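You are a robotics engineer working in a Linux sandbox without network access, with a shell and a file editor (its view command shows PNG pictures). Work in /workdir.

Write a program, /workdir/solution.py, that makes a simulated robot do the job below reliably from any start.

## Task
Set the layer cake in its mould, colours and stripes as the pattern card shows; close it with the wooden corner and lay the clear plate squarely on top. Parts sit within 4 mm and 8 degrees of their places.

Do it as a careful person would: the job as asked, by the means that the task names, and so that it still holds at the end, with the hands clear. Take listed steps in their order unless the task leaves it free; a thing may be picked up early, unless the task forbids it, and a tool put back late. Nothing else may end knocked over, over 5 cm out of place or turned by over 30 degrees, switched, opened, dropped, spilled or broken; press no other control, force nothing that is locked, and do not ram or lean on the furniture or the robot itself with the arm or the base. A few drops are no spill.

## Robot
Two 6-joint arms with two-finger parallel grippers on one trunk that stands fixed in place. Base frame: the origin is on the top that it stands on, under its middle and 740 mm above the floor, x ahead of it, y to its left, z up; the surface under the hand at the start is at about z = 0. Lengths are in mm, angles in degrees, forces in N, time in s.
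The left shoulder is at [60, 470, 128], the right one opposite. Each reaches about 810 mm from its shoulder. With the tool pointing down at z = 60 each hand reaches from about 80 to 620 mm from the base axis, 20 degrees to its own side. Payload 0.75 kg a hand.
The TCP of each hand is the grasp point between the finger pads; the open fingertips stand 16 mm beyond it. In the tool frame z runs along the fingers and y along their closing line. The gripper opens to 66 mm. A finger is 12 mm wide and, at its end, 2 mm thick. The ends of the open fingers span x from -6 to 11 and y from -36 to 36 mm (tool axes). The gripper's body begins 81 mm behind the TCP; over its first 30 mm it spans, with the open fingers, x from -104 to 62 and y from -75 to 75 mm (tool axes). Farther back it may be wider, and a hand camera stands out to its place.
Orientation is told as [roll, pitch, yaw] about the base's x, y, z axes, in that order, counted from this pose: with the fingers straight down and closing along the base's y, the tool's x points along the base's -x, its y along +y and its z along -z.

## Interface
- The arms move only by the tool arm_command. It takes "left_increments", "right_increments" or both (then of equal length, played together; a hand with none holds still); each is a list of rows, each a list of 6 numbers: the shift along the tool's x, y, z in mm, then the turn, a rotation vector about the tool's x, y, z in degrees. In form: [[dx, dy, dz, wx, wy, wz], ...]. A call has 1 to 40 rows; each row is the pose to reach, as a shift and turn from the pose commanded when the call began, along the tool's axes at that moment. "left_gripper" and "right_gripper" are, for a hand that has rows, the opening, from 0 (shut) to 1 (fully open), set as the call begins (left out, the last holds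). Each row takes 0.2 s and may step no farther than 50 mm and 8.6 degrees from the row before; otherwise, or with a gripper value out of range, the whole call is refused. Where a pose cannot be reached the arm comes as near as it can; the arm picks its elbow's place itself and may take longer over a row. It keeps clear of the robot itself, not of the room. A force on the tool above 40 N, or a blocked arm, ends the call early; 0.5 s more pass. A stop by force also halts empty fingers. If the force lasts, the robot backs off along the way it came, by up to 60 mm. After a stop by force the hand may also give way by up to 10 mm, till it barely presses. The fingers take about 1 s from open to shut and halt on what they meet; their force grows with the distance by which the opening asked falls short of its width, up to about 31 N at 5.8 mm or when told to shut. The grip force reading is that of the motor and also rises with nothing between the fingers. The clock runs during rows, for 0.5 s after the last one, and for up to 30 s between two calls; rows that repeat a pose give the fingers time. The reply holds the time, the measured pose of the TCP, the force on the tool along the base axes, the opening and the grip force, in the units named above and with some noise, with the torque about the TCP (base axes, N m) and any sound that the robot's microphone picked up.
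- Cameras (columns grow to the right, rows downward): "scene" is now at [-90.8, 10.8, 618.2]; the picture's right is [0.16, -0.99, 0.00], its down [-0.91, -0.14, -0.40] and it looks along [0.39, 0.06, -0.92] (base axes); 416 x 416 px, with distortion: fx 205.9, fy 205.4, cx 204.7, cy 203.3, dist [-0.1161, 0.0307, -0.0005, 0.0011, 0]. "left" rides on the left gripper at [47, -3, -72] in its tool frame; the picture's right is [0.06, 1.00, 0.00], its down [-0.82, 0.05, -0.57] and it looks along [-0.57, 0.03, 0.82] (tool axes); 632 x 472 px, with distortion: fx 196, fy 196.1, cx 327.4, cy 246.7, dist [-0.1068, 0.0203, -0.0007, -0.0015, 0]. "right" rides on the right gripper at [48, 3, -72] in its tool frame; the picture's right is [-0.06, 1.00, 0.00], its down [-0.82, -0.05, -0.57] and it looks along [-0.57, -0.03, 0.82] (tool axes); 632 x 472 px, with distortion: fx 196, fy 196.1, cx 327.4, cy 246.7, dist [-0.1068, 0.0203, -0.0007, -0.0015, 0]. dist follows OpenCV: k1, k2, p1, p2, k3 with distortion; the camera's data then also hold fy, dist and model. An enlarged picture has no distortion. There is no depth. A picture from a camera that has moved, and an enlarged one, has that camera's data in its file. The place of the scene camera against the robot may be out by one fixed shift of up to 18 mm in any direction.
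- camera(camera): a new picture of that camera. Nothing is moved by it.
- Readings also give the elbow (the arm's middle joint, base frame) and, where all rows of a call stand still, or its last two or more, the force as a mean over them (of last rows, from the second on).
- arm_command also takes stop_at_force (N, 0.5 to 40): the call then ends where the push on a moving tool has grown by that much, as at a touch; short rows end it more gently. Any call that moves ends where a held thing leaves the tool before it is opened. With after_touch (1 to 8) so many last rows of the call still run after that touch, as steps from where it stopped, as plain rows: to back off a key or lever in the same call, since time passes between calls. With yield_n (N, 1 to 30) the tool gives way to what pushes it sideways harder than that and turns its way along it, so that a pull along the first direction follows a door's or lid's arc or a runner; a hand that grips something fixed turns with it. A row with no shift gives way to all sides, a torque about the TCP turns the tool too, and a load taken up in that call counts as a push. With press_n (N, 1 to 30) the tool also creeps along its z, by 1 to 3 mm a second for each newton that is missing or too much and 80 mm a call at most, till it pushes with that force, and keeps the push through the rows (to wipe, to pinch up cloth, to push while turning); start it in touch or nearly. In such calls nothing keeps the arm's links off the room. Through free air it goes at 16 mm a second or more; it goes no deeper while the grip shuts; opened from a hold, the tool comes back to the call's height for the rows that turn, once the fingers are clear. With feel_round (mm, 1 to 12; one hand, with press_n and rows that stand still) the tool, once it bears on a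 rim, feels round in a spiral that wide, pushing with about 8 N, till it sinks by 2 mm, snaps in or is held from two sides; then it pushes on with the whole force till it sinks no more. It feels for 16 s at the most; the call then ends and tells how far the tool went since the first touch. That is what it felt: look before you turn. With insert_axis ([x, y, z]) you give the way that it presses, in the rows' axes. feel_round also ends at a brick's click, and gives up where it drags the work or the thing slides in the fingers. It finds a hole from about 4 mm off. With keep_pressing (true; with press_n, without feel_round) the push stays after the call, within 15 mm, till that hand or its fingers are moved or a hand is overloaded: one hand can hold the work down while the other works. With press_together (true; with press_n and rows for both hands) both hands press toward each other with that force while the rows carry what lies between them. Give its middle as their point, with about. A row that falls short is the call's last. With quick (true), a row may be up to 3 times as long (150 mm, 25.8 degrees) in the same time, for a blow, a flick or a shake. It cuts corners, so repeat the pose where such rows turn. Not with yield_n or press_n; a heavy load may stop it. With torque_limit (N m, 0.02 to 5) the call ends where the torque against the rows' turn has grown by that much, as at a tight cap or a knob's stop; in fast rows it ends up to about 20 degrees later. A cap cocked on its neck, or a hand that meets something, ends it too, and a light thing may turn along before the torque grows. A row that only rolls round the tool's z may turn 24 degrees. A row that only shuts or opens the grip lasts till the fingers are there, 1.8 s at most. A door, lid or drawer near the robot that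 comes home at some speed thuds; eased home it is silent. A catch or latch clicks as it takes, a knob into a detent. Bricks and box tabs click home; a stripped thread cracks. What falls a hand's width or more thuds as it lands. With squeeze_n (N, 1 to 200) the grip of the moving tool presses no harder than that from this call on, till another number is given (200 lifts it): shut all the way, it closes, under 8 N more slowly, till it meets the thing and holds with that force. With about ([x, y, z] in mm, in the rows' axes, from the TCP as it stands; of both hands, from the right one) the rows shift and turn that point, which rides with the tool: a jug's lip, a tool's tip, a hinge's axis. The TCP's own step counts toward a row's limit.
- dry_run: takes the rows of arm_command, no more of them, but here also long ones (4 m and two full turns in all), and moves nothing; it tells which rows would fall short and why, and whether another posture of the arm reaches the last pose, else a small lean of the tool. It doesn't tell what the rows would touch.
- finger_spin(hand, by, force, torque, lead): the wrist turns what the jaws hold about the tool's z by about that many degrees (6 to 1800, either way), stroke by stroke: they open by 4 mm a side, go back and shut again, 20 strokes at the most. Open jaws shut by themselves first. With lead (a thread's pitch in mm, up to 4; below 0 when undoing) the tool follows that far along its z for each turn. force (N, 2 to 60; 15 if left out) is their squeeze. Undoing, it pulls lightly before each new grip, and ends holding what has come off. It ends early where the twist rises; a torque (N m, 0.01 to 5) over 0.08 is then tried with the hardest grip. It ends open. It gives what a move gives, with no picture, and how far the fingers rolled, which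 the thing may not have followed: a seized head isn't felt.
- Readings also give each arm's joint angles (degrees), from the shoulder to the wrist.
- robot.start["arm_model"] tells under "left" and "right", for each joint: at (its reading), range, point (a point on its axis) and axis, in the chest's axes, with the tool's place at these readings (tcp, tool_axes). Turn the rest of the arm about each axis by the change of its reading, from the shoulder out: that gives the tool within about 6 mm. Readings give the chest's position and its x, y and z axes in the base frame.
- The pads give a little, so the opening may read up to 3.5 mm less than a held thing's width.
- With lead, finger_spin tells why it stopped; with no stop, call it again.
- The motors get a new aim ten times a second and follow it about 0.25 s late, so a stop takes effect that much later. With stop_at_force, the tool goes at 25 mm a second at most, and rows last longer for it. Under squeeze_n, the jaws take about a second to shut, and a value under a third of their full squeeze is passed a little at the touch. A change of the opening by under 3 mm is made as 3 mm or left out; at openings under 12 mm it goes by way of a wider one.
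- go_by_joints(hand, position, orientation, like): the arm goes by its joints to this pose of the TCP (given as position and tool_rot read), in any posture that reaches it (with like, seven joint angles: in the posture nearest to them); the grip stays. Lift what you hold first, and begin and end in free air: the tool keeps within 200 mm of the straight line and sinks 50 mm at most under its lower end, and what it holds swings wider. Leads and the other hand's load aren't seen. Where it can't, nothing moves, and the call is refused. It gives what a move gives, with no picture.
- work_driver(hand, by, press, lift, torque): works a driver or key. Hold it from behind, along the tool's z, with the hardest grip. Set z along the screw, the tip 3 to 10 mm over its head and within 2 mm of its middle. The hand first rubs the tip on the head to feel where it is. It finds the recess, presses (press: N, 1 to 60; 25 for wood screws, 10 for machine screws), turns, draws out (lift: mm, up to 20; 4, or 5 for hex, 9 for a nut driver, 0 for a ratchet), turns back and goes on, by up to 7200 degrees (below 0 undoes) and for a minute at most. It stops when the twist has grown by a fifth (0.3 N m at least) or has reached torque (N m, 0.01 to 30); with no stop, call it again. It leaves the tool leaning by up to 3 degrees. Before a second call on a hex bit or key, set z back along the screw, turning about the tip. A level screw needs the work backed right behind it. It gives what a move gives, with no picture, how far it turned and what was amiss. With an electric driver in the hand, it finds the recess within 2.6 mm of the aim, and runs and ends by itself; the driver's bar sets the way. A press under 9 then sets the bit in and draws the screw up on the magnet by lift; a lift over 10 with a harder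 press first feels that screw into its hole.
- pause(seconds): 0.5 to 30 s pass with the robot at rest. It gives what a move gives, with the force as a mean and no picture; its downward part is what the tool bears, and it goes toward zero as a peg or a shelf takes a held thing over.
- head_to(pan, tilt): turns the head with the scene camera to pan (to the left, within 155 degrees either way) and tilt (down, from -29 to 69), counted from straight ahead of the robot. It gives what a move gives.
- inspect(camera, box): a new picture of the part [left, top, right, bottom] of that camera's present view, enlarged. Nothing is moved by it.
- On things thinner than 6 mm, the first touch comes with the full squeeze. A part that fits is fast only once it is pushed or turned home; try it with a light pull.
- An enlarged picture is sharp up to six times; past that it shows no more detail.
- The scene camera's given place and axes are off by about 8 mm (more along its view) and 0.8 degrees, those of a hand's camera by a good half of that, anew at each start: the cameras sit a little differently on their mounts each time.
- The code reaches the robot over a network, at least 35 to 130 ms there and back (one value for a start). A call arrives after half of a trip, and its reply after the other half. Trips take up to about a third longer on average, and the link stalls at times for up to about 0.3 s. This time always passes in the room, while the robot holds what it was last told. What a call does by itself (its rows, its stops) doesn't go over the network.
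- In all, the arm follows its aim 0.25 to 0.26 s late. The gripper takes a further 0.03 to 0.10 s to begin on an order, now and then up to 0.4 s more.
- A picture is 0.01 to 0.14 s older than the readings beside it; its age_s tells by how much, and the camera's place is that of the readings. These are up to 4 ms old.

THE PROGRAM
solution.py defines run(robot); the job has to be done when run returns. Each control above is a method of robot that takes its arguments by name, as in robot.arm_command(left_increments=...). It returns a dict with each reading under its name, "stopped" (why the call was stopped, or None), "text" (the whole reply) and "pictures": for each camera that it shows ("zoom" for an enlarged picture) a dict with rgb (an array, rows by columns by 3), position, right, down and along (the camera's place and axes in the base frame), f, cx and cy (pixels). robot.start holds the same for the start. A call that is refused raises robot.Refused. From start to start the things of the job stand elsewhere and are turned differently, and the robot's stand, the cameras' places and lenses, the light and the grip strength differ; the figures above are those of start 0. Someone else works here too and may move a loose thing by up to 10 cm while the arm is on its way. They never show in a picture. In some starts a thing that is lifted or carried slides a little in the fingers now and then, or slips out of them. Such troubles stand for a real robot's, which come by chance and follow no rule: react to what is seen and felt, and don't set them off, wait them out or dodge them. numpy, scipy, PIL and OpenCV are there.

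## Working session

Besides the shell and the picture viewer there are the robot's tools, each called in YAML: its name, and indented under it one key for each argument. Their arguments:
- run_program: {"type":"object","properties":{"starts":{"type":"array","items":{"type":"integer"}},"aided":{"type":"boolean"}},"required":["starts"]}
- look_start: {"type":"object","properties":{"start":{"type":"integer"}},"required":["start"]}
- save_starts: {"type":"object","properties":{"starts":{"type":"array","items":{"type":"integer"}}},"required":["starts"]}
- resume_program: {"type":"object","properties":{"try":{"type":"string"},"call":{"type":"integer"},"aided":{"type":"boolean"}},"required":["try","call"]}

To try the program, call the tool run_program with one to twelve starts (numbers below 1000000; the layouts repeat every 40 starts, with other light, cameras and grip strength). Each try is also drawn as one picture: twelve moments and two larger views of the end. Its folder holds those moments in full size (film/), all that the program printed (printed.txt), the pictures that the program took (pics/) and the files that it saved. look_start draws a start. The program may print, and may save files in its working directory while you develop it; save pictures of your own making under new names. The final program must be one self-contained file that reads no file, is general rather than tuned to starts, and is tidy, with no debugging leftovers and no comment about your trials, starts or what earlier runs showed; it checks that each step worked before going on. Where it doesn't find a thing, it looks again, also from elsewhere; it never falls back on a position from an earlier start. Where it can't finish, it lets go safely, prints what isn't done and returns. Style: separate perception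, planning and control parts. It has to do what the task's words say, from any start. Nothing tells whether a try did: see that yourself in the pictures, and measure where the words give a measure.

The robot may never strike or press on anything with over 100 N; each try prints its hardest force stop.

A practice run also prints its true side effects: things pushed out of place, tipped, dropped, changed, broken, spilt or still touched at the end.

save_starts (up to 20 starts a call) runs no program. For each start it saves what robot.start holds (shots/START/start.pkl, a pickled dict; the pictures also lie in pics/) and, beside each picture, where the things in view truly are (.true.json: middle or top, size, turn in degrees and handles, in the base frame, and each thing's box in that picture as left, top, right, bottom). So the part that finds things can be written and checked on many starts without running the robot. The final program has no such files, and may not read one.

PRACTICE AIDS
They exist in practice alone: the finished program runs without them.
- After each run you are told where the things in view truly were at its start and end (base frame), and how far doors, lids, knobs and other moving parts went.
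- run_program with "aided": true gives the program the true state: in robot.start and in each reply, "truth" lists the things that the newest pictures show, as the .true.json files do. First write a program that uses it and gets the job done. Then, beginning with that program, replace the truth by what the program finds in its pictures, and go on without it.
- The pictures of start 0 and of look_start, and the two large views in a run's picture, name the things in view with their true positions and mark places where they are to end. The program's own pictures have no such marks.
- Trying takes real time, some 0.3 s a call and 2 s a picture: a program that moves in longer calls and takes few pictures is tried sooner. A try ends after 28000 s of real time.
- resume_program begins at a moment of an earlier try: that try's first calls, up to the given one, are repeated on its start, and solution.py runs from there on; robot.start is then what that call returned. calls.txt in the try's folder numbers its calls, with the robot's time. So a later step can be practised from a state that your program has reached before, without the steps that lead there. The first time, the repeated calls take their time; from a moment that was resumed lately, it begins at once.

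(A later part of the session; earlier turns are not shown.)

```bash
cd /workdir && cat src/30_fit.py src/40_models.py
```

```text
# ----------------------------------------------------------------------------------------------
# Perception, part 1: shapes, and fitting their edges to a picture
# ----------------------------------------------------------------------------------------------

class Solid:
    """A convex piece of a thing. Its paint is a colour, or a function of points on it."""

    def __init__(self, corners, paint):
        self.corners = np.array(corners, float)
        self.planes = np.unique(ConvexHull(self.corners).equations.round(5), axis=0)
        self.paint = paint


def box_corners(low, high):
    return [(x, y, z) for x in (low[0], high[0]) for y in (low[1], high[1]) for z in (low[2], high[2])]


def outline(ring, bottom, top):
    """The edges of an upright prism."""
    edges = []
    for a, b in zip(ring, ring[1:] + ring[:1]):
        edges += [((*a, top), (*b, top)), ((*a, bottom), (*b, bottom)), ((*a, bottom), (*a, top))]
    return edges


def square(half_x, half_y):
    return [(-half_x, -half_y), (half_x, -half_y), (half_x, half_y), (-half_x, half_y)]


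def circle(radius, count, middle=(0.0, 0.0)):
    angles = np.arange(count) * 2 * np.pi / count
    return [(middle[0] + radius * np.cos(angle), middle[1] + radius * np.sin(angle)) for angle in angles]


class Body:
    """A rigid thing: its solids, the edges to be looked for, and its pose as far as it is known."""

    def __init__(self, name, pose, solids, edges=(), colour=None):
        self.name = name
        self.pose = pose
        self.colour = colour
        self.solids = solids
        self.edges = np.array(edges, float).reshape(-1, 2, 3)
        self.match = 0.0
        self.seen = 0
        self.is_known = True

    @property
    def place(self):
        return self.pose[:3, 3]

    def corners(self):
        return apply(self.pose, np.vstack([solid.corners for solid in self.solids]))

    @property
    def middle(self):
        return self.corners().mean(0)

    @property
    def level(self):
        return self.corners()[:, 2].min()

    def width(self, way):
        """How thick its thinnest solid is along a way given in its own axes."""
        return min(np.ptp(solid.corners @ way) for solid in self.solids)

    def distance(self, points):
        """How near the nearest of the points comes, at the least."""
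        local = apply(inv(self.pose), points)
        return min((local @ solid.planes[:, :3].T + solid.planes[:, 3]).max(1).min() for solid in self.solids)


def share_met(bodies):
    """The share of all their expected edges that the latest fit has found."""
    return sum(body.seen * body.match for body in bodies) / max(30.0, sum(body.seen for body in bodies))


def camera_pose(picture):
    pose = shift(*picture["position"])
    axes = np.array([picture["right"], picture["down"], picture["along"]]).T
    pose[:3, :3] = Rotation.from_matrix(axes).as_matrix()
    return pose


def opponent(rgb):
    """Colour as (half the brightness, red against green, yellow against blue)."""
    return np.asarray(rgb, np.float32) @ np.float32([[0.17, 0.7, 0.35], [0.17, -0.7, 0.35], [0.17, 0, -0.7]])


class View:
    """A picture without distortion; read is where its camera is said to be, pose where it is."""

    def __init__(self, picture, gain=1.0):
        self.rgb = picture["rgb"].astype(np.float32) * np.float32(gain)
        self.colour = opponent(self.rgb)
        self.size = np.array(self.rgb.shape[1::-1])
        self.f = picture["f"]
        self.centre = np.array([picture["cx"], picture["cy"]])
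        self.read = camera_pose(picture)
        self.pose = self.read.copy()
        self.doubt = self.held = None
        self.riders = {}

    def carry(self, body):
        """Notes a body that rides with the camera and may hide others."""
        self.riders[body] = inv(self.pose) @ body.pose

    def carried(self):
        for body, relative in self.riders.items():
            body.pose = self.pose @ relative
        return list(self.riders)

    def around(self, points, margin):
        """The part of the view that holds the points and a margin of so many pixels."""
        pixels = self.project(points)
        left, top = np.clip(pixels.min(0) - margin, 0, self.size - 8).astype(int)
        right, bottom = np.clip(pixels.max(0) + margin, (left + 8, top + 8), self.size).astype(int)
        part = copy.copy(self)
        part.window = np.s_[top:bottom, left:right]
        part.rgb, part.colour = self.rgb[part.window], self.colour[part.window]
        part.size, part.centre = np.array([right - left, bottom - top]), self.centre - (left, top)
        return part

    def scale(self, point):
        """Pixels to a millimetre at that point."""
        return self.f / apply(inv(self.pose), point)[2]

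    def project(self, points):
        local = apply(inv(self.pose), points)
        return local[..., :2] / np.maximum(local[..., 2:], 1e-3) * self.f + self.centre

    def rays(self, pixels):
        pixels = np.asarray(pixels, float)
        local = np.concatenate([(pixels - self.centre) / self.f, np.ones_like(pixels[..., :1])], -1)
        return local @ self.pose[:3, :3].T

    def on_level(self, pixels, z):
        rays = self.rays(pixels)
        return self.pose[:3, 3] + rays * (z - self.pose[2, 3]) / rays[..., 2:]

    def inside(self, pixels, margin=0.0):
        return ((pixels >= margin) & (pixels <= self.size - 1 - margin)).all(-1)

    def pick(self, image, pixels):
        """Values of an image at pixels given as rows by columns by 2."""
        return cv2.remap(image, pixels.astype(np.float32), None, cv2.INTER_LINEAR, borderMode=cv2.BORDER_REPLICATE)


def render(view, bodies, pixels):
    """What each pixel should show: depth, colour and the number of the body (-1: the table)."""
    rays = view.rays(pixels)
    depth = np.full(len(rays), np.inf)
    colour = np.tile(np.array(TABLE, float), (len(rays), 1))
    owner = np.full(len(rays), -1)
    for number, body in enumerate(bodies):
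        origin = apply(inv(body.pose), view.pose[:3, 3])
        for solid in body.solids:
            outer = view.project(apply(body.pose, solid.corners))
            near = np.flatnonzero(((pixels >= outer.min(0)) & (pixels <= outer.max(0))).all(1))
            if not near.size:
                continue
            local = rays[near] @ body.pose[:3, :3]
            slope = local @ solid.planes[:, :3].T
            slope[slope == 0] = 1e-12
            reach = -(solid.planes[:, :3] @ origin + solid.planes[:, 3]) / slope
            entering = np.where(slope < 0, reach, -np.inf)
            first = entering.max(1)
            hit = (first > 0) & (first < np.where(slope > 0, reach, np.inf).min(1)) & (first < depth[near])
            upward = solid.planes[entering[hit].argmax(1), :3] @ body.pose[2, :3]
            paint = solid.paint(origin + local[hit] * first[hit, None]) if callable(solid.paint) else solid.paint
            depth[near[hit]] = first[hit]
            colour[near[hit]] = np.asarray(paint) * (0.62 + 0.38 * upward[:, None])
            owner[near[hit]] = number
    return depth, colour, owner


class Marks:
    """Points on the visible edges of bodies, each with the change of colour expected across it."""

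    def __init__(self, view, bodies, others=(), spacing=6.0):
        owner, local, along = [], [], []
        for number, body in enumerate(bodies):
            ends = view.project(apply(body.pose, body.edges))
            for (a, b), length in zip(body.edges, np.linalg.norm(ends[:, 1] - ends[:, 0], axis=1)):
                count = int(np.clip(length / spacing, 1, 60))
                local.append(a + np.outer((np.arange(count) + 0.5) / count, b - a))
                along.append(np.tile((b - a) / norm(b - a), (count, 1)))
                owner += [number] * count
        self.bodies = bodies
        self.owner, self.local, self.along = np.array(owner), np.vstack(local), np.vstack(along)
        self.change = np.zeros_like(self.local)
        self.keep(view.inside(self.locate(view)[1], 4))
        points, pixels, normals = self.locate(view)
        across = np.array([-3.0, -1.0, 1.0, 3.0])
        probes = (pixels[:, None] + across[:, None] * normals[:, None]).reshape(-1, 2)
        everything = [*bodies, *others, *view.carried()]
        depth, colour, owner = render(view, everything, probes)
        depth, colour, owner = depth.reshape(-1, 4), opponent(colour).reshape(-1, 4, 3), owner.reshape(-1, 4)
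        own_depth = apply(inv(view.pose), points)[:, 2]
        slack = 0.4 + 2.5 * own_depth / view.f
        in_front = depth[:, 1:3] < (own_depth - slack)[:, None]
        mine = owner[:, 1:3] == self.owner[:, None]
        hidden = in_front.all(1) | (in_front & ~mine).any(1) | ~mine.any(1)
        clean = np.abs(colour[:, [0, 3]] - colour[:, [1, 2]]).max((1, 2)) < 6
        self.change = colour[:, 2] - colour[:, 1]
        self.keep(~hidden & clean & (np.linalg.norm(self.change, axis=1) > 12))

    def keep(self, chosen):
        self.owner, self.local = self.owner[chosen], self.local[chosen]
        self.along, self.change = self.along[chosen], self.change[chosen]

    def locate(self, view):
        """The marks in space and in the picture, and the picture's normals to their edges."""
        poses = np.array([body.pose for body in self.bodies])[self.owner]
        points = np.einsum("nij,nj->ni", poses[:, :3, :3], self.local) + poses[:, :3, 3]
        pixels = view.project(points)
        tangent = view.project(points + 0.05 * np.einsum("nij,nj->ni", poses[:, :3, :3], self.along)) - pixels
        tangent /= np.linalg.norm(tangent, axis=1, keepdims=True) + 1e-12
        return points, pixels, tangent[:, ::-1] * [-1, 1]

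    def measure(self, view, reach):
        """Where the picture has each edge, within reach pixels, and how clearly (0 to 1)."""
        _, pixels, normals = self.locate(view)
        offsets = np.arange(-reach - 4, reach + 4.1, 0.5)
        line = pixels[:, None] + offsets[:, None] * normals[:, None]
        tangent = (normals[:, ::-1] * [1, -1])[:, None]
        profile = sum(view.pick(view.colour, line + k * tangent) for k in (-1.5, 0, 1.5)) / 3
        contrast = np.linalg.norm(self.change, axis=1)
        signal = np.einsum("nsc,nc->ns", profile, self.change / contrast[:, None])
        slope = gaussian_filter1d(signal, 2.0, axis=1, order=1) * 7 / contrast[:, None]
        peaks = (slope >= np.roll(slope, 1, 1)) & (slope > np.roll(slope, -1, 1)) & (np.abs(offsets) <= reach)
        worth = np.minimum(slope, 0.9) * (1 - 0.5 * (offsets / reach) ** 2) * peaks
        best = np.clip(worth.argmax(1), 1, len(offsets) - 2)
        rows = np.arange(len(best))
        before, top, after = slope[rows, best - 1], slope[rows, best], slope[rows, best + 1]
        offset = offsets[best] + 0.25 * (before - after) / np.minimum(before - 2 * top + after, -1e-6)
        clear = (worth[rows, best] > 0) * np.clip((top - 0.15) / 0.3, 0, 1) * np.minimum(contrast / 40, 1)
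        return pixels + np.clip(offset, -reach, reach)[:, None] * normals, normals, clear


def fit(view, play, camera_play=0.0, others=(), reaches=(8, 5, 3, 2.5)):
    """Moves the camera and the bodies, the keys of play, so that their edges meet the picture's.

    Each play is the doubt of a pose beforehand: three shifts and three turns, zero where fixed,
    or a matrix with such a step in each column. Each body's match becomes the share of its
    expected edges that were found.
    """
    bodies = list(play)
    doubt = block_diag(*[steps if np.ndim(steps) == 2 else np.eye(6) * steps for steps in [camera_play, *play.values()]])
    starts = [thing.pose.copy() for thing in [view, *bodies]]
    state = np.zeros(len(doubt))
    for body in bodies:
        body.match, body.seen = 0.0, 0
    for reach in reaches:
        marks = Marks(view, bodies, others)
        if len(marks.owner) < 6:
            return
        found, normals, clear = marks.measure(view, reach)
        rows = np.arange(len(found))
        for scale in (reach / 2, reach / 3, reach / 4):
            points, pixels, _ = marks.locate(view)
            miss = ((found - pixels) * normals).sum(1)
            local = apply(inv(view.pose), points)
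            pull = np.c_[normals, -(normals * local[:, :2]).sum(1) / local[:, 2]] * view.f / local[:, 2:]
            pull = pull @ view.pose[:3, :3].T
            pivots = np.array([body.place for body in bodies])[marks.owner]
            jacobian = np.zeros((len(rows), len(bodies) + 1, 6))
            jacobian[:, 0] = -np.c_[pull, np.cross(points - view.pose[:3, 3], pull) * RAD]
            jacobian[rows, marks.owner + 1] = np.c_[pull, np.cross(points - pivots, pull) * RAD]
            jacobian = jacobian.reshape(len(rows), -1) @ doubt
            weight = clear / (1 + (miss / scale) ** 2) ** 2
            information = jacobian.T @ (jacobian * weight[:, None]) + np.eye(len(doubt))
            state += np.linalg.solve(information, jacobian.T @ (weight * miss) - state)
            for thing, start, step in zip([view, *bodies], starts, (doubt @ state).reshape(-1, 6)):
                thing.pose = nudged(start, step)
    view.doubt = doubt[:6] @ np.linalg.solve(information, doubt[:6].T)
    met = (np.abs(((found - marks.locate(view)[1]) * normals).sum(1)) < 1.2) & (clear > 0.1)
    boldness = np.minimum(np.linalg.norm(marks.change, axis=1) / 45, 1) ** 2
    for number, body in enumerate(bodies):
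        body.seen = float(boldness[marks.owner == number].sum())
        body.match = float((met * boldness)[marks.owner == number].sum() / max(body.seen, 1))


def fit_best(view, body, starts, play, others, enough=0.85):
    """Fits a body from each of the starting poses, till one does well enough, and keeps the best."""
    first = float(np.clip(3 * view.scale(body.middle), 5, 12))
    results = []
    for start in starts:
        body.pose = start
        fit(view, {body: play}, others=others, reaches=(first, 0.7 * first, 4, 2.5, 2.5))
        results.append((body.match * min(1.0, body.seen / 25), body.pose))
        if results[-1][0] > enough:
            break
    body.match, body.pose = max(results, key=lambda result: result[0])
    return body.match


def search(view, bodies, span, yaws=(0.0,), others=(), cells=12):
    """The level motion of the bodies, all together, that best lays their edges on the picture's.

    It tries shifts of up to span and the given turns, and returns (score from 0 to 1, motion).
    """
    marks = Marks(view, bodies, others)
    if len(marks.owner) < 6:
        return 0.0, np.eye(4)
    marks.keep(np.linspace(0, len(marks.owner) - 1, min(len(marks.owner), 220)).astype(int))
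    points, _, normals = marks.locate(view)
    middle = points.mean(0)
    pitch = span / cells
    blur = max(1.0, 0.7 * pitch * view.scale(middle))
    view = view.around(points, 2 * span * view.scale(middle) + 30)
    smooth = cv2.GaussianBlur(view.colour, (0, 0), blur)
    grid = np.mgrid[-cells:cells + 1, -cells:cells + 1, 0:1].reshape(3, -1).T * pitch
    change = marks.change / (marks.change ** 2).sum(1, keepdims=True)
    best = (-1.0, None)
    for yaw in yaws:
        spin = shift(*middle) @ turn(z=yaw) @ shift(*-middle)
        pixels = view.project(apply(spin, points)[None] + grid[:, None])
        rise = view.pick(smooth, pixels + blur * normals) - view.pick(smooth, pixels - blur * normals)
        score = (np.clip((rise * change).sum(2) / 0.45, -0.5, 1) * view.inside(pixels)).mean(1)
        if score.max() > best[0]:
            best = float(score.max()), shift(*grid[score.argmax()]) @ spin
    return best



def align(view, bodies, others, spans):
    """Moves the camera, by up to each span in turn, till the bodies lie on the picture; tells how well they do.

    One edge may pass for another, and a slant for a shift, so it tries from several poses.
    """
    believed, fixed = view.pose, dict.fromkeys(bodies, 0.0)
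    middle = np.mean([body.middle for body in bodies], axis=0)
    best = (0.0, believed)
    for span in spans:
        view.pose = believed
        yaws = (0,) if span < 10 else (-6, -3, 0, 3, 6)
        shifted = inv(search(view, bodies, span, yaws, others, cells=int(2 + span / 2.4))[1]) @ believed
        reaches = (8, 5) if span < 10 else (16, 11, 8, 5)
        slants = [turn(*slant) for slant in circle(0.5 + span / 12, 4)]
        asides = [shift(*aside) for aside in circle(min(span / 2, 14), 4)]
        for change, play in [(turn(), 0.3), (turn(), 2.0), *product(asides, [0.3]), *product(slants, [1.0])]:
            view.pose = shift(*middle) @ change @ shift(*-middle) @ shifted
            fit(view, fixed, (6, 6, 6, play, play, 2), others, reaches)
            fit(view, fixed, (6, 6, 6, 2, 2, 2), others, (5, 3, 2.5))
            if norm(apply(believed @ inv(view.pose), middle) - middle) < 4 + 1.3 * span:
                best = max(best, (share_met(bodies), view.pose), key=lambda entry: entry[0])
            if best[0] > 0.8:
                break
        if best[0] > 0.8:
            break
    view.pose = best[1]
    return best[0]

def block_body(pose, colour, stretch=(1, 1, 1)):
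    """A block stands on its origin; its stripes run along its x. A grip changes its shape by stretch."""
    half = BLOCK / 2

    def paint(points):
        across = np.abs(points[:, 1:2]) / stretch[1]
        return np.where((across > STRIPE_FROM) & (across < STRIPE_TO), CREAM, CAKE[colour])

    def stretched(points):
        return (np.array(points) - (0, 0, BLOCK_HEIGHT / 2)) * stretch + (0, 0, BLOCK_HEIGHT / 2)

    edges = outline(square(half, half), 0, BLOCK_HEIGHT)
    for y in (-STRIPE_TO, -STRIPE_FROM, STRIPE_FROM, STRIPE_TO):
        path = [(-half, y, 0), (-half, y, BLOCK_HEIGHT), (half, y, BLOCK_HEIGHT), (half, y, 0)]
        edges += zip(path, path[1:])
    corners = box_corners((-half, -half, 0), (half, half, BLOCK_HEIGHT))
    return Body(colour + " block", pose, [Solid(stretched(corners), paint)], stretched(edges), colour)


def as_gripped(thing, hold, gap):
    """How a thing looks that lies in the fingers as hold tells: cake is squashed between them."""
    if not thing.colour:
        return thing
    squash = min(1.0, (gap + 0.55) / BLOCK)
    return block_body(thing.pose, thing.colour, np.where(np.abs(hold[1, :3]) > 0.7, squash, 1.0))


def mould_body(pose):
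    inner, outer, end = WALL_INSIDE, WALL_OUTSIDE, -WALL_END
    solids = [Solid(box_corners((-SLAB_HALF, -SLAB_HALF, SLAB_FOOT), (SLAB_HALF, SLAB_HALF, FLOOR)), WHITE),
              Solid(box_corners((inner, end, FLOOR), (outer, outer, WALL_TOP)), WOOD),
              Solid(box_corners((end, inner, FLOOR), (outer, outer, WALL_TOP)), WOOD)]
    ring = [(inner, inner), (inner, end), (outer, end), (outer, outer), (end, outer), (end, inner)]
    edges = outline(ring, FLOOR, WALL_TOP) + outline(square(SLAB_HALF, SLAB_HALF), SLAB_FOOT, FLOOR - 0.3)
    return Body("mould", pose, solids, edges)


def corner_body(pose):
    """The wooden corner has its origin at the foot of its inner angle and its legs along x and y."""
    out, end = -LEG_WIDTH, LEG_LENGTH

    def paint(points):
        in_hole = np.linalg.norm(points[:, None, :2] - HOLES[:, :2], axis=2).min(1, keepdims=True) < HOLE_RADIUS
        return np.where(in_hole, 0.35, 1.0) * WOOD

    solids = [Solid(box_corners((out, out, 0), (end, 0, LEG_HEIGHT)), paint),
              Solid(box_corners((out, out, 0), (0, end, LEG_HEIGHT)), paint)]
    edges = outline([(0, 0), (end, 0), (end, out), (out, out), (out, end), (0, end)], 0, LEG_HEIGHT)
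    for hole in HOLES:
        edges += outline(circle(HOLE_RADIUS, 20, hole), 0, LEG_HEIGHT)[::3]
    return Body("wooden corner", pose, solids, edges)


def fingers_body(pose, gap):
    """The fingers have the tool's axes and their origin midway between their tips."""
    solids, edges = [], []
    for side in (-1, 1):
        def point(near, outer, back):
            x = 5 + 0.2 * back if near else -5 - 0.367 * back
            return x, side * (gap / 2 + (1.65 + 0.435 * back if outer else 0.1 * back)), -back

        solids.append(Solid([point(n, o, b) for n in (0, 1) for o in (0, 1) for b in (0, 60)], BLACK))
        knuckle = [(x, side * (gap / 2 + y), z) for x, z in ((-30, -50), (14, -50), (25, -58), (25, -80), (-30, -80))
                   for y in (6, 23)]
        solids.append(Solid(knuckle, BLACK))
        edges += [(point(1, 1, 0), point(1, 1, 25)), (point(1, 0, 0), point(0, 0, 0)),
                  (point(0, 0, 0), point(0, 0, 30)), (point(1, 0, 0), point(1, 1, 0))]
    return Body("fingers", pose, solids, edges)


def plate_body(pose):
    """The clear plate shows little but its knob; the origin is in the middle of its underside."""
    ring = circle(KNOB_RADIUS, 24)
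    corners = [(*point, z) for point in ring for z in (PLATE_THICKNESS, KNOB_TOP)]
    return Body("plate", pose, [Solid(corners, BLACK)], outline(ring, PLATE_THICKNESS, KNOB_TOP))


def trays_under(blocks):
    """The pieces of white tray on which some of the blocks stand."""
    piece = Solid(box_corners((-60, -60, 0), (60, 60, TRAY_TOP - 0.5)), WHITE)
    return [Body("tray", shift(*block.middle[:2], 0), [piece]) for block in blocks
            if block.colour and abs(block.level - TRAY_TOP) < 3.5]
```

```bash
cd /workdir && cat src/50_survey.py
```

```text
# ----------------------------------------------------------------------------------------------
# Perception, part 2: finding the things in a picture
# ----------------------------------------------------------------------------------------------

def stitched(tiles):
    """One picture out of enlarged parts of the same view."""
    f = min(tile["f"] for tile in tiles)
    centres = np.array([(tile["cx"], tile["cy"]) for tile in tiles])
    scales = np.array([[f / tile["f"]] for tile in tiles])
    low = (-centres * scales).min(0)
    size = (((np.array(tiles[0]["rgb"].shape[1::-1]) - 1 - centres) * scales).max(0) - low).astype(int)
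    total = np.zeros((size[1], size[0], 4), np.float32)
    for tile, centre, scale in zip(tiles, centres, scales[:, 0]):
        layers = np.dstack([tile["rgb"], np.ones(tile["rgb"].shape[:2])]).astype(np.float32)
        total += cv2.warpAffine(layers, np.c_[np.eye(2) * scale, -centre * scale - low], tuple(size))
    return dict(tiles[0], rgb=total[..., :3] / np.maximum(total[..., 3:], 1e-3), f=f, cx=-low[0], cy=-low[1])


def white_gain(rgb):
    """The gains that give the brightest pale parts of a picture the colour WHITE."""
    smooth = cv2.blur(rgb.astype(np.float32), (5, 5)).reshape(-1, 3)
    pale = smooth.min(1)
    return np.array(WHITE) / np.median(smooth[pale >= np.percentile(pale, 96)], axis=0)


def nearest_colours(view, colours):
    """For each named colour, the pixels that are nearest to one of its shades, whatever their brightness."""
    smooth = cv2.GaussianBlur(view.rgb, (0, 0), 0.7) + 1
    hue = smooth / smooth.sum(2, keepdims=True)
    distances = [np.min([((hue - np.float32(rgb) / sum(rgb)) ** 2).sum(2) for rgb in shades], axis=0)
                 for shades in colours.values()]
    nearest, brightness = np.argmin(distances, axis=0), smooth.max(2)
    masks = {name: (nearest == number) & (brightness > 25) for number, name in enumerate(colours)}
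    return dict(masks, black=brightness < 62)


def colour_masks(view):
    colours = dict(CAKE, wood=WOOD, cream=CREAM, table=TABLE, white=WHITE)
    return nearest_colours(view, {name: [rgb] for name, rgb in colours.items()})


def cake_masks(view):
    """As colour_masks, but a pixel that is more cake than cream counts as cake."""
    colours = {name: [rgb, 0.75 * np.array(rgb) + 0.25 * np.array(CREAM)] for name, rgb in CAKE.items()}
    return nearest_colours(view, dict(colours, cream=[CREAM], table=[TABLE], white=[WHITE]))


def blobs(mask, close=1, erode=1):
    """The pixels of each patch of a mask, the largest first, with gaps closed and threads removed."""
    mask = cv2.morphologyEx(mask.astype(np.uint8), cv2.MORPH_CLOSE, np.ones((close, close)))
    mask = cv2.morphologyEx(mask, cv2.MORPH_OPEN, np.ones((erode, erode)))
    _, labels, stats, _ = cv2.connectedComponentsWithStats(mask)
    patches = []
    for label in 1 + np.argsort(-stats[1:, 4]):
        left, top, width, height, area = stats[label]
        if area >= 40:
            patches.append(np.argwhere(labels[top:top + height, left:left + width] == label)[:, ::-1] + (left, top))
    return patches


def patch_size(view, patch, level):
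    """The middle of a patch on a level, and the side in mm of a square as large."""
    middle = view.on_level(patch.mean(0), level)
    return middle, np.sqrt(len(patch)) / view.scale(middle)


def fit_alone(view, body, others=()):
    """Fits a thing that lies flat, in a view whose distance from it is a little uncertain."""
    level = body.place[2]
    fit(view, {body: (5, 5, 6, 0, 0, 5)}, others=others, reaches=(4, 3, 2.5))
    body.pose[:3, 3] = view.on_level(view.project(body.place), level)
    return body


def stamp(view, votes, block, span):
    """Shifts a block by up to span to where its coloured layers best agree with the votes; tells how well.

    A pixel's vote is 1 for the block's colour, -1 against it and 0 where something else is known to be.
    """
    part = view.around(block.corners(), 4)
    pixels = np.mgrid[:part.size[1], :part.size[0]][::-1].reshape(2, -1).T
    _, colour, owner = (layer.reshape(*part.size[::-1], -1) for layer in render(part, [block], pixels))
    covered = owner[..., 0] == 0
    coloured = covered & (np.abs(colour / colour.sum(2, keepdims=True) - np.divide(CREAM, sum(CREAM))).max(2) > 0.01)
    plain = cv2.dilate(covered.astype(np.uint8), np.ones((7, 7))).astype(bool) & ~coloured
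    weights = (coloured / max(coloured.sum(), 1) - plain / max(plain.sum(), 1)).astype(np.float32)
    wider = view.around(block.corners(), 4 + span * view.scale(block.place))
    votes = votes[wider.window]
    scores = cv2.matchTemplate(votes, weights, cv2.TM_CCORR)
    scores /= np.maximum(cv2.matchTemplate(np.abs(votes), np.abs(weights), cv2.TM_CCORR), 1.3)
    _, score, _, offset = cv2.minMaxLoc(scores)
    block.pose[:3, 3] = view.on_level(view.project(block.place) + offset - (wider.centre - part.centre), block.place[2])
    return score


def stamp_blocks(view, votes, colour, middle, level, span, tilts):
    """Blocks near that middle with each of the tilts, each with how well it explains the votes; the best first."""
    guesses = []
    for tilt in tilts:
        for yaw in range(0, 360, 15) if np.abs(tilt[2, :3]).max() < 0.99 else range(0, 180, 10):
            guess = block_body(turn(z=yaw) @ tilt @ shift(z=-BLOCK_HEIGHT / 2), colour)
            guess.pose = shift(*view.on_level(view.project(middle), level - guess.level)) @ guess.pose
            guesses.append((stamp(view, votes, guess, span), guess))
    return sorted(guesses, key=lambda entry: -entry[0])


def votes_from(view, mask, bodies, colour=None):
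    """1 on the mask and -1 beside it, but 0 on the bodies, unless the mask's colour can't be theirs."""
    votes = np.where(mask, 1, -1).astype(np.float32)
    for body in sorted(bodies, key=lambda body: -norm(body.middle - view.pose[:3, 3])):
        covered = np.zeros(mask.shape, np.uint8)
        for solid in body.solids:
            hull = cv2.convexHull(view.project(apply(body.pose, solid.corners)).round().astype(np.int32))
            cv2.fillConvexPoly(covered, hull, 1)
            cv2.polylines(covered, [hull], True, 1, 2)
        if colour and body.colour != colour and (body.colour or colour != "orange"):
            covered &= ~mask
        votes[covered > 0] = 0
    return votes


def make_out_block(view, block, others, levels, span):
    """Measures how a block lies that is only roughly known, even if it has tumbled; tells whether it could."""
    votes = votes_from(view, cake_masks(view)[block.colour], others + view.carried(), block.colour)
    others = others + trays_under([block, *others])
    middle, best = block.middle, (block.match, block.pose)
    for tilts in (RESTS, LEANS):
        guesses = [guess for level in levels for guess in stamp_blocks(view, votes, block.colour, middle, level, span, tilts)[:3]]
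        starts = [guess.pose for _, guess in sorted(guesses, key=lambda entry: -entry[0])]
        best = max(best, (fit_best(view, block, starts, (4, 4, 6, 6, 6, 6), others), block.pose), key=lambda entry: entry[0])
        if best[0] > 0.8:
            break
    block.match, block.pose = best
    return block.match > 0.6


def follow(view, bodies):
    """The level motion that the bodies have made all together, or None if they aren't to be seen."""
    pose = view.pose
    for span, yaws in ((10, (0,)), (110, np.arange(-30, 31, 3))):
        view.pose = inv(search(view, bodies, span, yaws, cells=int(3 + span / 3))[1]) @ pose
        fit(view, dict.fromkeys(bodies, 0.0), (6, 6, 2, 0, 0, 3))
        motion, view.pose = pose @ inv(view.pose), pose
        if share_met(bodies) > 0.55:
            return shift(z=-motion[2, 3]) @ motion
    return None


def read_card(masks):
    """The pattern as rows from the back, of cells from the left: (colour, stripes run left to right)."""
    patches = blobs(np.any([masks[name] for name in [*CAKE, "cream"]], axis=0), close=5, erode=15)
    if not patches or len(patches[0]) < 8000:
        return None
    patch = patches[0]
    corners = [patch[(patch @ way).argmax()] for way in ((-1, -1), (1, -1), (1, 1), (-1, 1))]
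    warp = cv2.getPerspectiveTransform(np.float32(corners), np.float32([(0, 0), (160, 0), (160, 160), (0, 160)]))
    upright = {name: cv2.warpPerspective(masks[name].astype(np.float32), warp, (160, 160)) for name in CAKE}
    pattern = []
    for top in range(0, 160, 40):
        pattern.append([])
        for left in range(0, 160, 40):
            cells = {name: image[top + 6:top + 34, left + 6:left + 34] for name, image in upright.items()}
            colour = max(cells, key=lambda name: cells[name].mean())
            across, along = cells[colour].mean(1).std(), cells[colour].mean(0).std()
            if cells[colour].mean() < 0.3 or max(across, along) < 2 * min(across, along):
                return None
            pattern[-1].append((colour, bool(across > along)))
    return pattern


def find_angle(view, masks, make, chord, level, clear_of=None):
    """A thing whose wood is L-shaped; midway between the ends of the L, its own x and y are chord."""
    found = []
    for patch in blobs(masks["wood"], erode=5):
        points = view.on_level(patch, level)[:, :2]
        along = points @ np.linalg.eigh(np.cov(points.T))[1][:, 1]
        first, last = points[along.argmin()], points[along.argmax()]
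        middle = (first + last) / 2
        if not 150 < norm(last - first) < 250 or clear_of and norm(middle - clear_of.place[:2]) < 40:
            continue
        heading = np.degrees(np.arctan2(*(last - first)[::-1])) + 45
        guesses = [make(flat(*middle, 0, heading + half) @ shift(-chord, -chord)) for half in (0, 180)]
        for guess in guesses:
            guess.pose = search(view, [guess], 16, np.arange(-12, 13, 2), cells=8)[1] @ guess.pose
            found.append(fit_alone(view, guess))
    return max((body for body in found if body.match > 0.7), key=lambda body: body.match, default=None)


def find_mould(view, masks):
    return find_angle(view, masks, mould_body, (WALL_OUTSIDE - WALL_END) / 2, WALL_TOP - 10)


def find_corner(view, masks, mould):
    return find_angle(view, masks, corner_body, (LEG_LENGTH - LEG_WIDTH) / 2, LEG_HEIGHT - 10, mould)


def find_fallen_corner(view, masks, scene):
    """The wooden corner where it lies askew, on the mould or against it."""
    others = [thing for thing in scene.things() if thing is not scene.corner]
    part = view.around([scene.mould.place], 260 * view.scale(scene.mould.place))
    guesses = []
    for level, yaw in product((FLOOR, FLOOR + BLOCK_HEIGHT), range(0, 360, 90)):
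        guess = corner_body(scene.mould.pose @ turn(z=yaw) @ shift(-60, -60, level))
        score, motion = search(part, [guess], 130, np.arange(-45, 45, 5), cells=32)
        guesses.append((score, motion @ guess.pose))
    corner = corner_body(max(guesses, key=lambda entry: entry[0])[1])
    pivot = shift(30, 30, LEG_HEIGHT)
    starts = [corner.pose @ pivot @ turn(*tilt) @ inv(pivot) for tilt in [(0, 0), *circle(12, 8), *circle(24, 8)]]
    if scene.corner:
        starts.insert(0, scene.corner.pose)
    return corner if fit_best(view, corner, starts, (8, 8, 15, 8, 8, 6), others) > 0.65 else None


def plate_turn(view, plate, others):
    """By how much the plate's pose has to turn to lie on the pale square round its knob, and how clear that is."""
    reach = int(1.5 * PLATE_HALF) + 6
    grid = np.mgrid[-reach:reach + 1, -reach:reach + 1].T
    pixels = view.project(apply(plate.pose, np.dstack([grid, np.full(grid.shape[:2], PLATE_THICKNESS)])))
    rgb = view.pick(cv2.GaussianBlur(view.rgb, (0, 0), 0.8), pixels) + 1
    pale = cv2.GaussianBlur(rgb.min(2) / rgb.max(2), (0, 0), 0.8)
    behind = render(view, [*others, *view.carried()], pixels.reshape(-1, 2))[1].reshape(rgb.shape).astype(np.float32)
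    even = cv2.morphologyEx(behind, cv2.MORPH_GRADIENT, np.ones((7, 7))).max(2) < 5
    usable = (even & (behind.min(2) < 0.8 * behind.max(2)) & (rgb.max(2) > 60) & view.inside(pixels, 3)).astype(np.float32)
    yaws = np.arange(-45, 45, 0.5)
    way = np.exp(1j * RAD * (yaws[:, None, None] + np.arange(0, 360, 90)[:, None]))
    along = 1j * np.arange(-48, 49, 2)

    def sample(image, out):
        points = (way * (out + along)).reshape(len(yaws), -1)
        return view.pick(image, np.dstack([points.real, points.imag]) + reach).reshape(len(yaws), 4, -1)

    sides = [(np.clip((sample(pale, out - 1.5) - sample(pale, out + 1.5)) / 0.06, -1, 1) * sample(usable, out)).mean(2)
             for out in PLATE_HALF + np.arange(-3, 3.1, 0.5)]
    scores = np.max(sides, axis=0).mean(1)
    return yaws[scores.argmax()], scores.max() - np.median(scores)


def square_up(view, plate, others):
    """Turns the plate's pose to lie on its rim; tells whether that could be made out."""
    yaw, clarity = plate_turn(view, plate, others)
    if clarity > 0.2:
        plate.pose = plate.pose @ turn(z=yaw)
    return clarity > 0.2


def find_plate(view, masks, scene):
    """The plate on the table, or on the cake."""
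    found, others = [], [thing for thing in scene.things() if thing is not scene.plate]
    for patch in blobs(masks["black"], erode=3):
        over_cake = apply(inv(scene.mould.pose), view.on_level(patch.mean(0), PLATE_SEAT[2, 3] + 16))
        level = PLATE_SEAT[2, 3] if np.abs(over_cake[:2]).max() < WALL_INSIDE else 0.0
        middle, size = patch_size(view, patch, level + 16)
        if 13 < size < 27 and scene.has_room_at(middle):
            plate = fit_alone(view, plate_body(shift(*middle[:2], level)), others)
            if plate.match > 0.6 and square_up(view, plate, others):
                found.append(plate)
    return max(found, key=lambda plate: plate.match, default=None)


def level_under(view, masks, scene, pixel):
    """The height of what a block seen at that pixel rests on: the cake, the mould, a tray or the table."""
    on_cake, on_floor = (view.on_level(pixel, level + BLOCK / 2) for level in (FLOOR + BLOCK_HEIGHT, FLOOR))
    if any(block.distance([on_cake - (0, 0, BLOCK)]) < 2 for block in scene.cake.values()):
        return FLOOR + BLOCK_HEIGHT
    if np.abs(apply(inv(scene.mould.pose), on_floor)[:2]).max() < SLAB_HALF:
        return FLOOR
    around = view.around([view.on_level(pixel, TRAY_TOP)], 30 * view.scale(on_floor))
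    white, table = (masks[name][around.window].sum() for name in ("white", "table"))
    return TRAY_TOP if white > 0.7 * table else 0.0


def find_blocks(view, scene, colour, count):
    """Up to so many blocks that the scene doesn't know of. A patch that shows several gives them up one by one.

    A block that can't be made out well, or has fallen, isn't known: it lies about there, but not just so.
    """
    masks, blocks, doubtful = cake_masks(view), [], []
    known = scene.things() + view.carried()
    votes = votes_from(view, masks[colour], known, colour)
    patches = blobs(votes > 0, close=7, erode=7)
    while patches:
        patch = patches.pop()
        level = level_under(view, masks, scene, patch.mean(0))
        middle, size = patch_size(view, patch, level + BLOCK_HEIGHT / 2)
        if not 14 < size < 90 or not scene.has_room_at(middle):
            continue
        span = max(16, 1.5 * size - 45)
        score, block = stamp_blocks(view, votes, colour, middle, level, span, RESTS[:1])[0]
        if score < 0.7:
            score, block = stamp_blocks(view, votes, colour, middle, level, span, RESTS)[0]
        fit_alone(view, block, trays_under([block]) + known + blocks)
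        if score > 0.55 and block.match > 0.6:
            block.is_known = lean_of(block.pose) < 45 and level < FLOOR
            blocks.append(block)
            votes = votes_from(view, masks[colour], known + blocks, colour)
            rest = np.zeros(votes.shape, bool)
            rest[patch[:, 1], patch[:, 0]] = True
            patches += blobs(votes_from(view, rest, [block]) > 0, erode=7)
        elif scene.backdrop is not None:
            block.match, block.is_known = min(score, 0.5), False
            doubtful.append(block)
    return sorted(blocks + doubtful, key=lambda block: -block.match)[:count]


def find_backdrop(view, masks):
    """Points along the foot of the cards and the wall behind the job."""
    patch = blobs(masks["white"], erode=9)[0]
    lowest = np.zeros(view.size[0])
    np.maximum.at(lowest, patch[:, 0], patch[:, 1])
    columns = np.flatnonzero(lowest)[::8]
    return view.on_level(np.c_[columns, lowest[columns]], 0.0)


def find_spots(view, masks, scene):
    """The places on the trays that are bare all round."""
    grid = np.mgrid[80:440:12, -480:481:12, TRAY_TOP:TRAY_TOP + 1].reshape(3, -1).T
    disc = [(*point, 0) for radius in (6, 15, 24) for point in circle(radius, 12)]
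    white = view.pick(masks["white"].astype(np.float32), view.project(grid[:, None] + disc))
    return [spot for spot in grid[white.min(1) > 0.5] if scene.mould.distance([spot]) > 35 and scene.has_room_at(spot + (25, 0, 0))]
```

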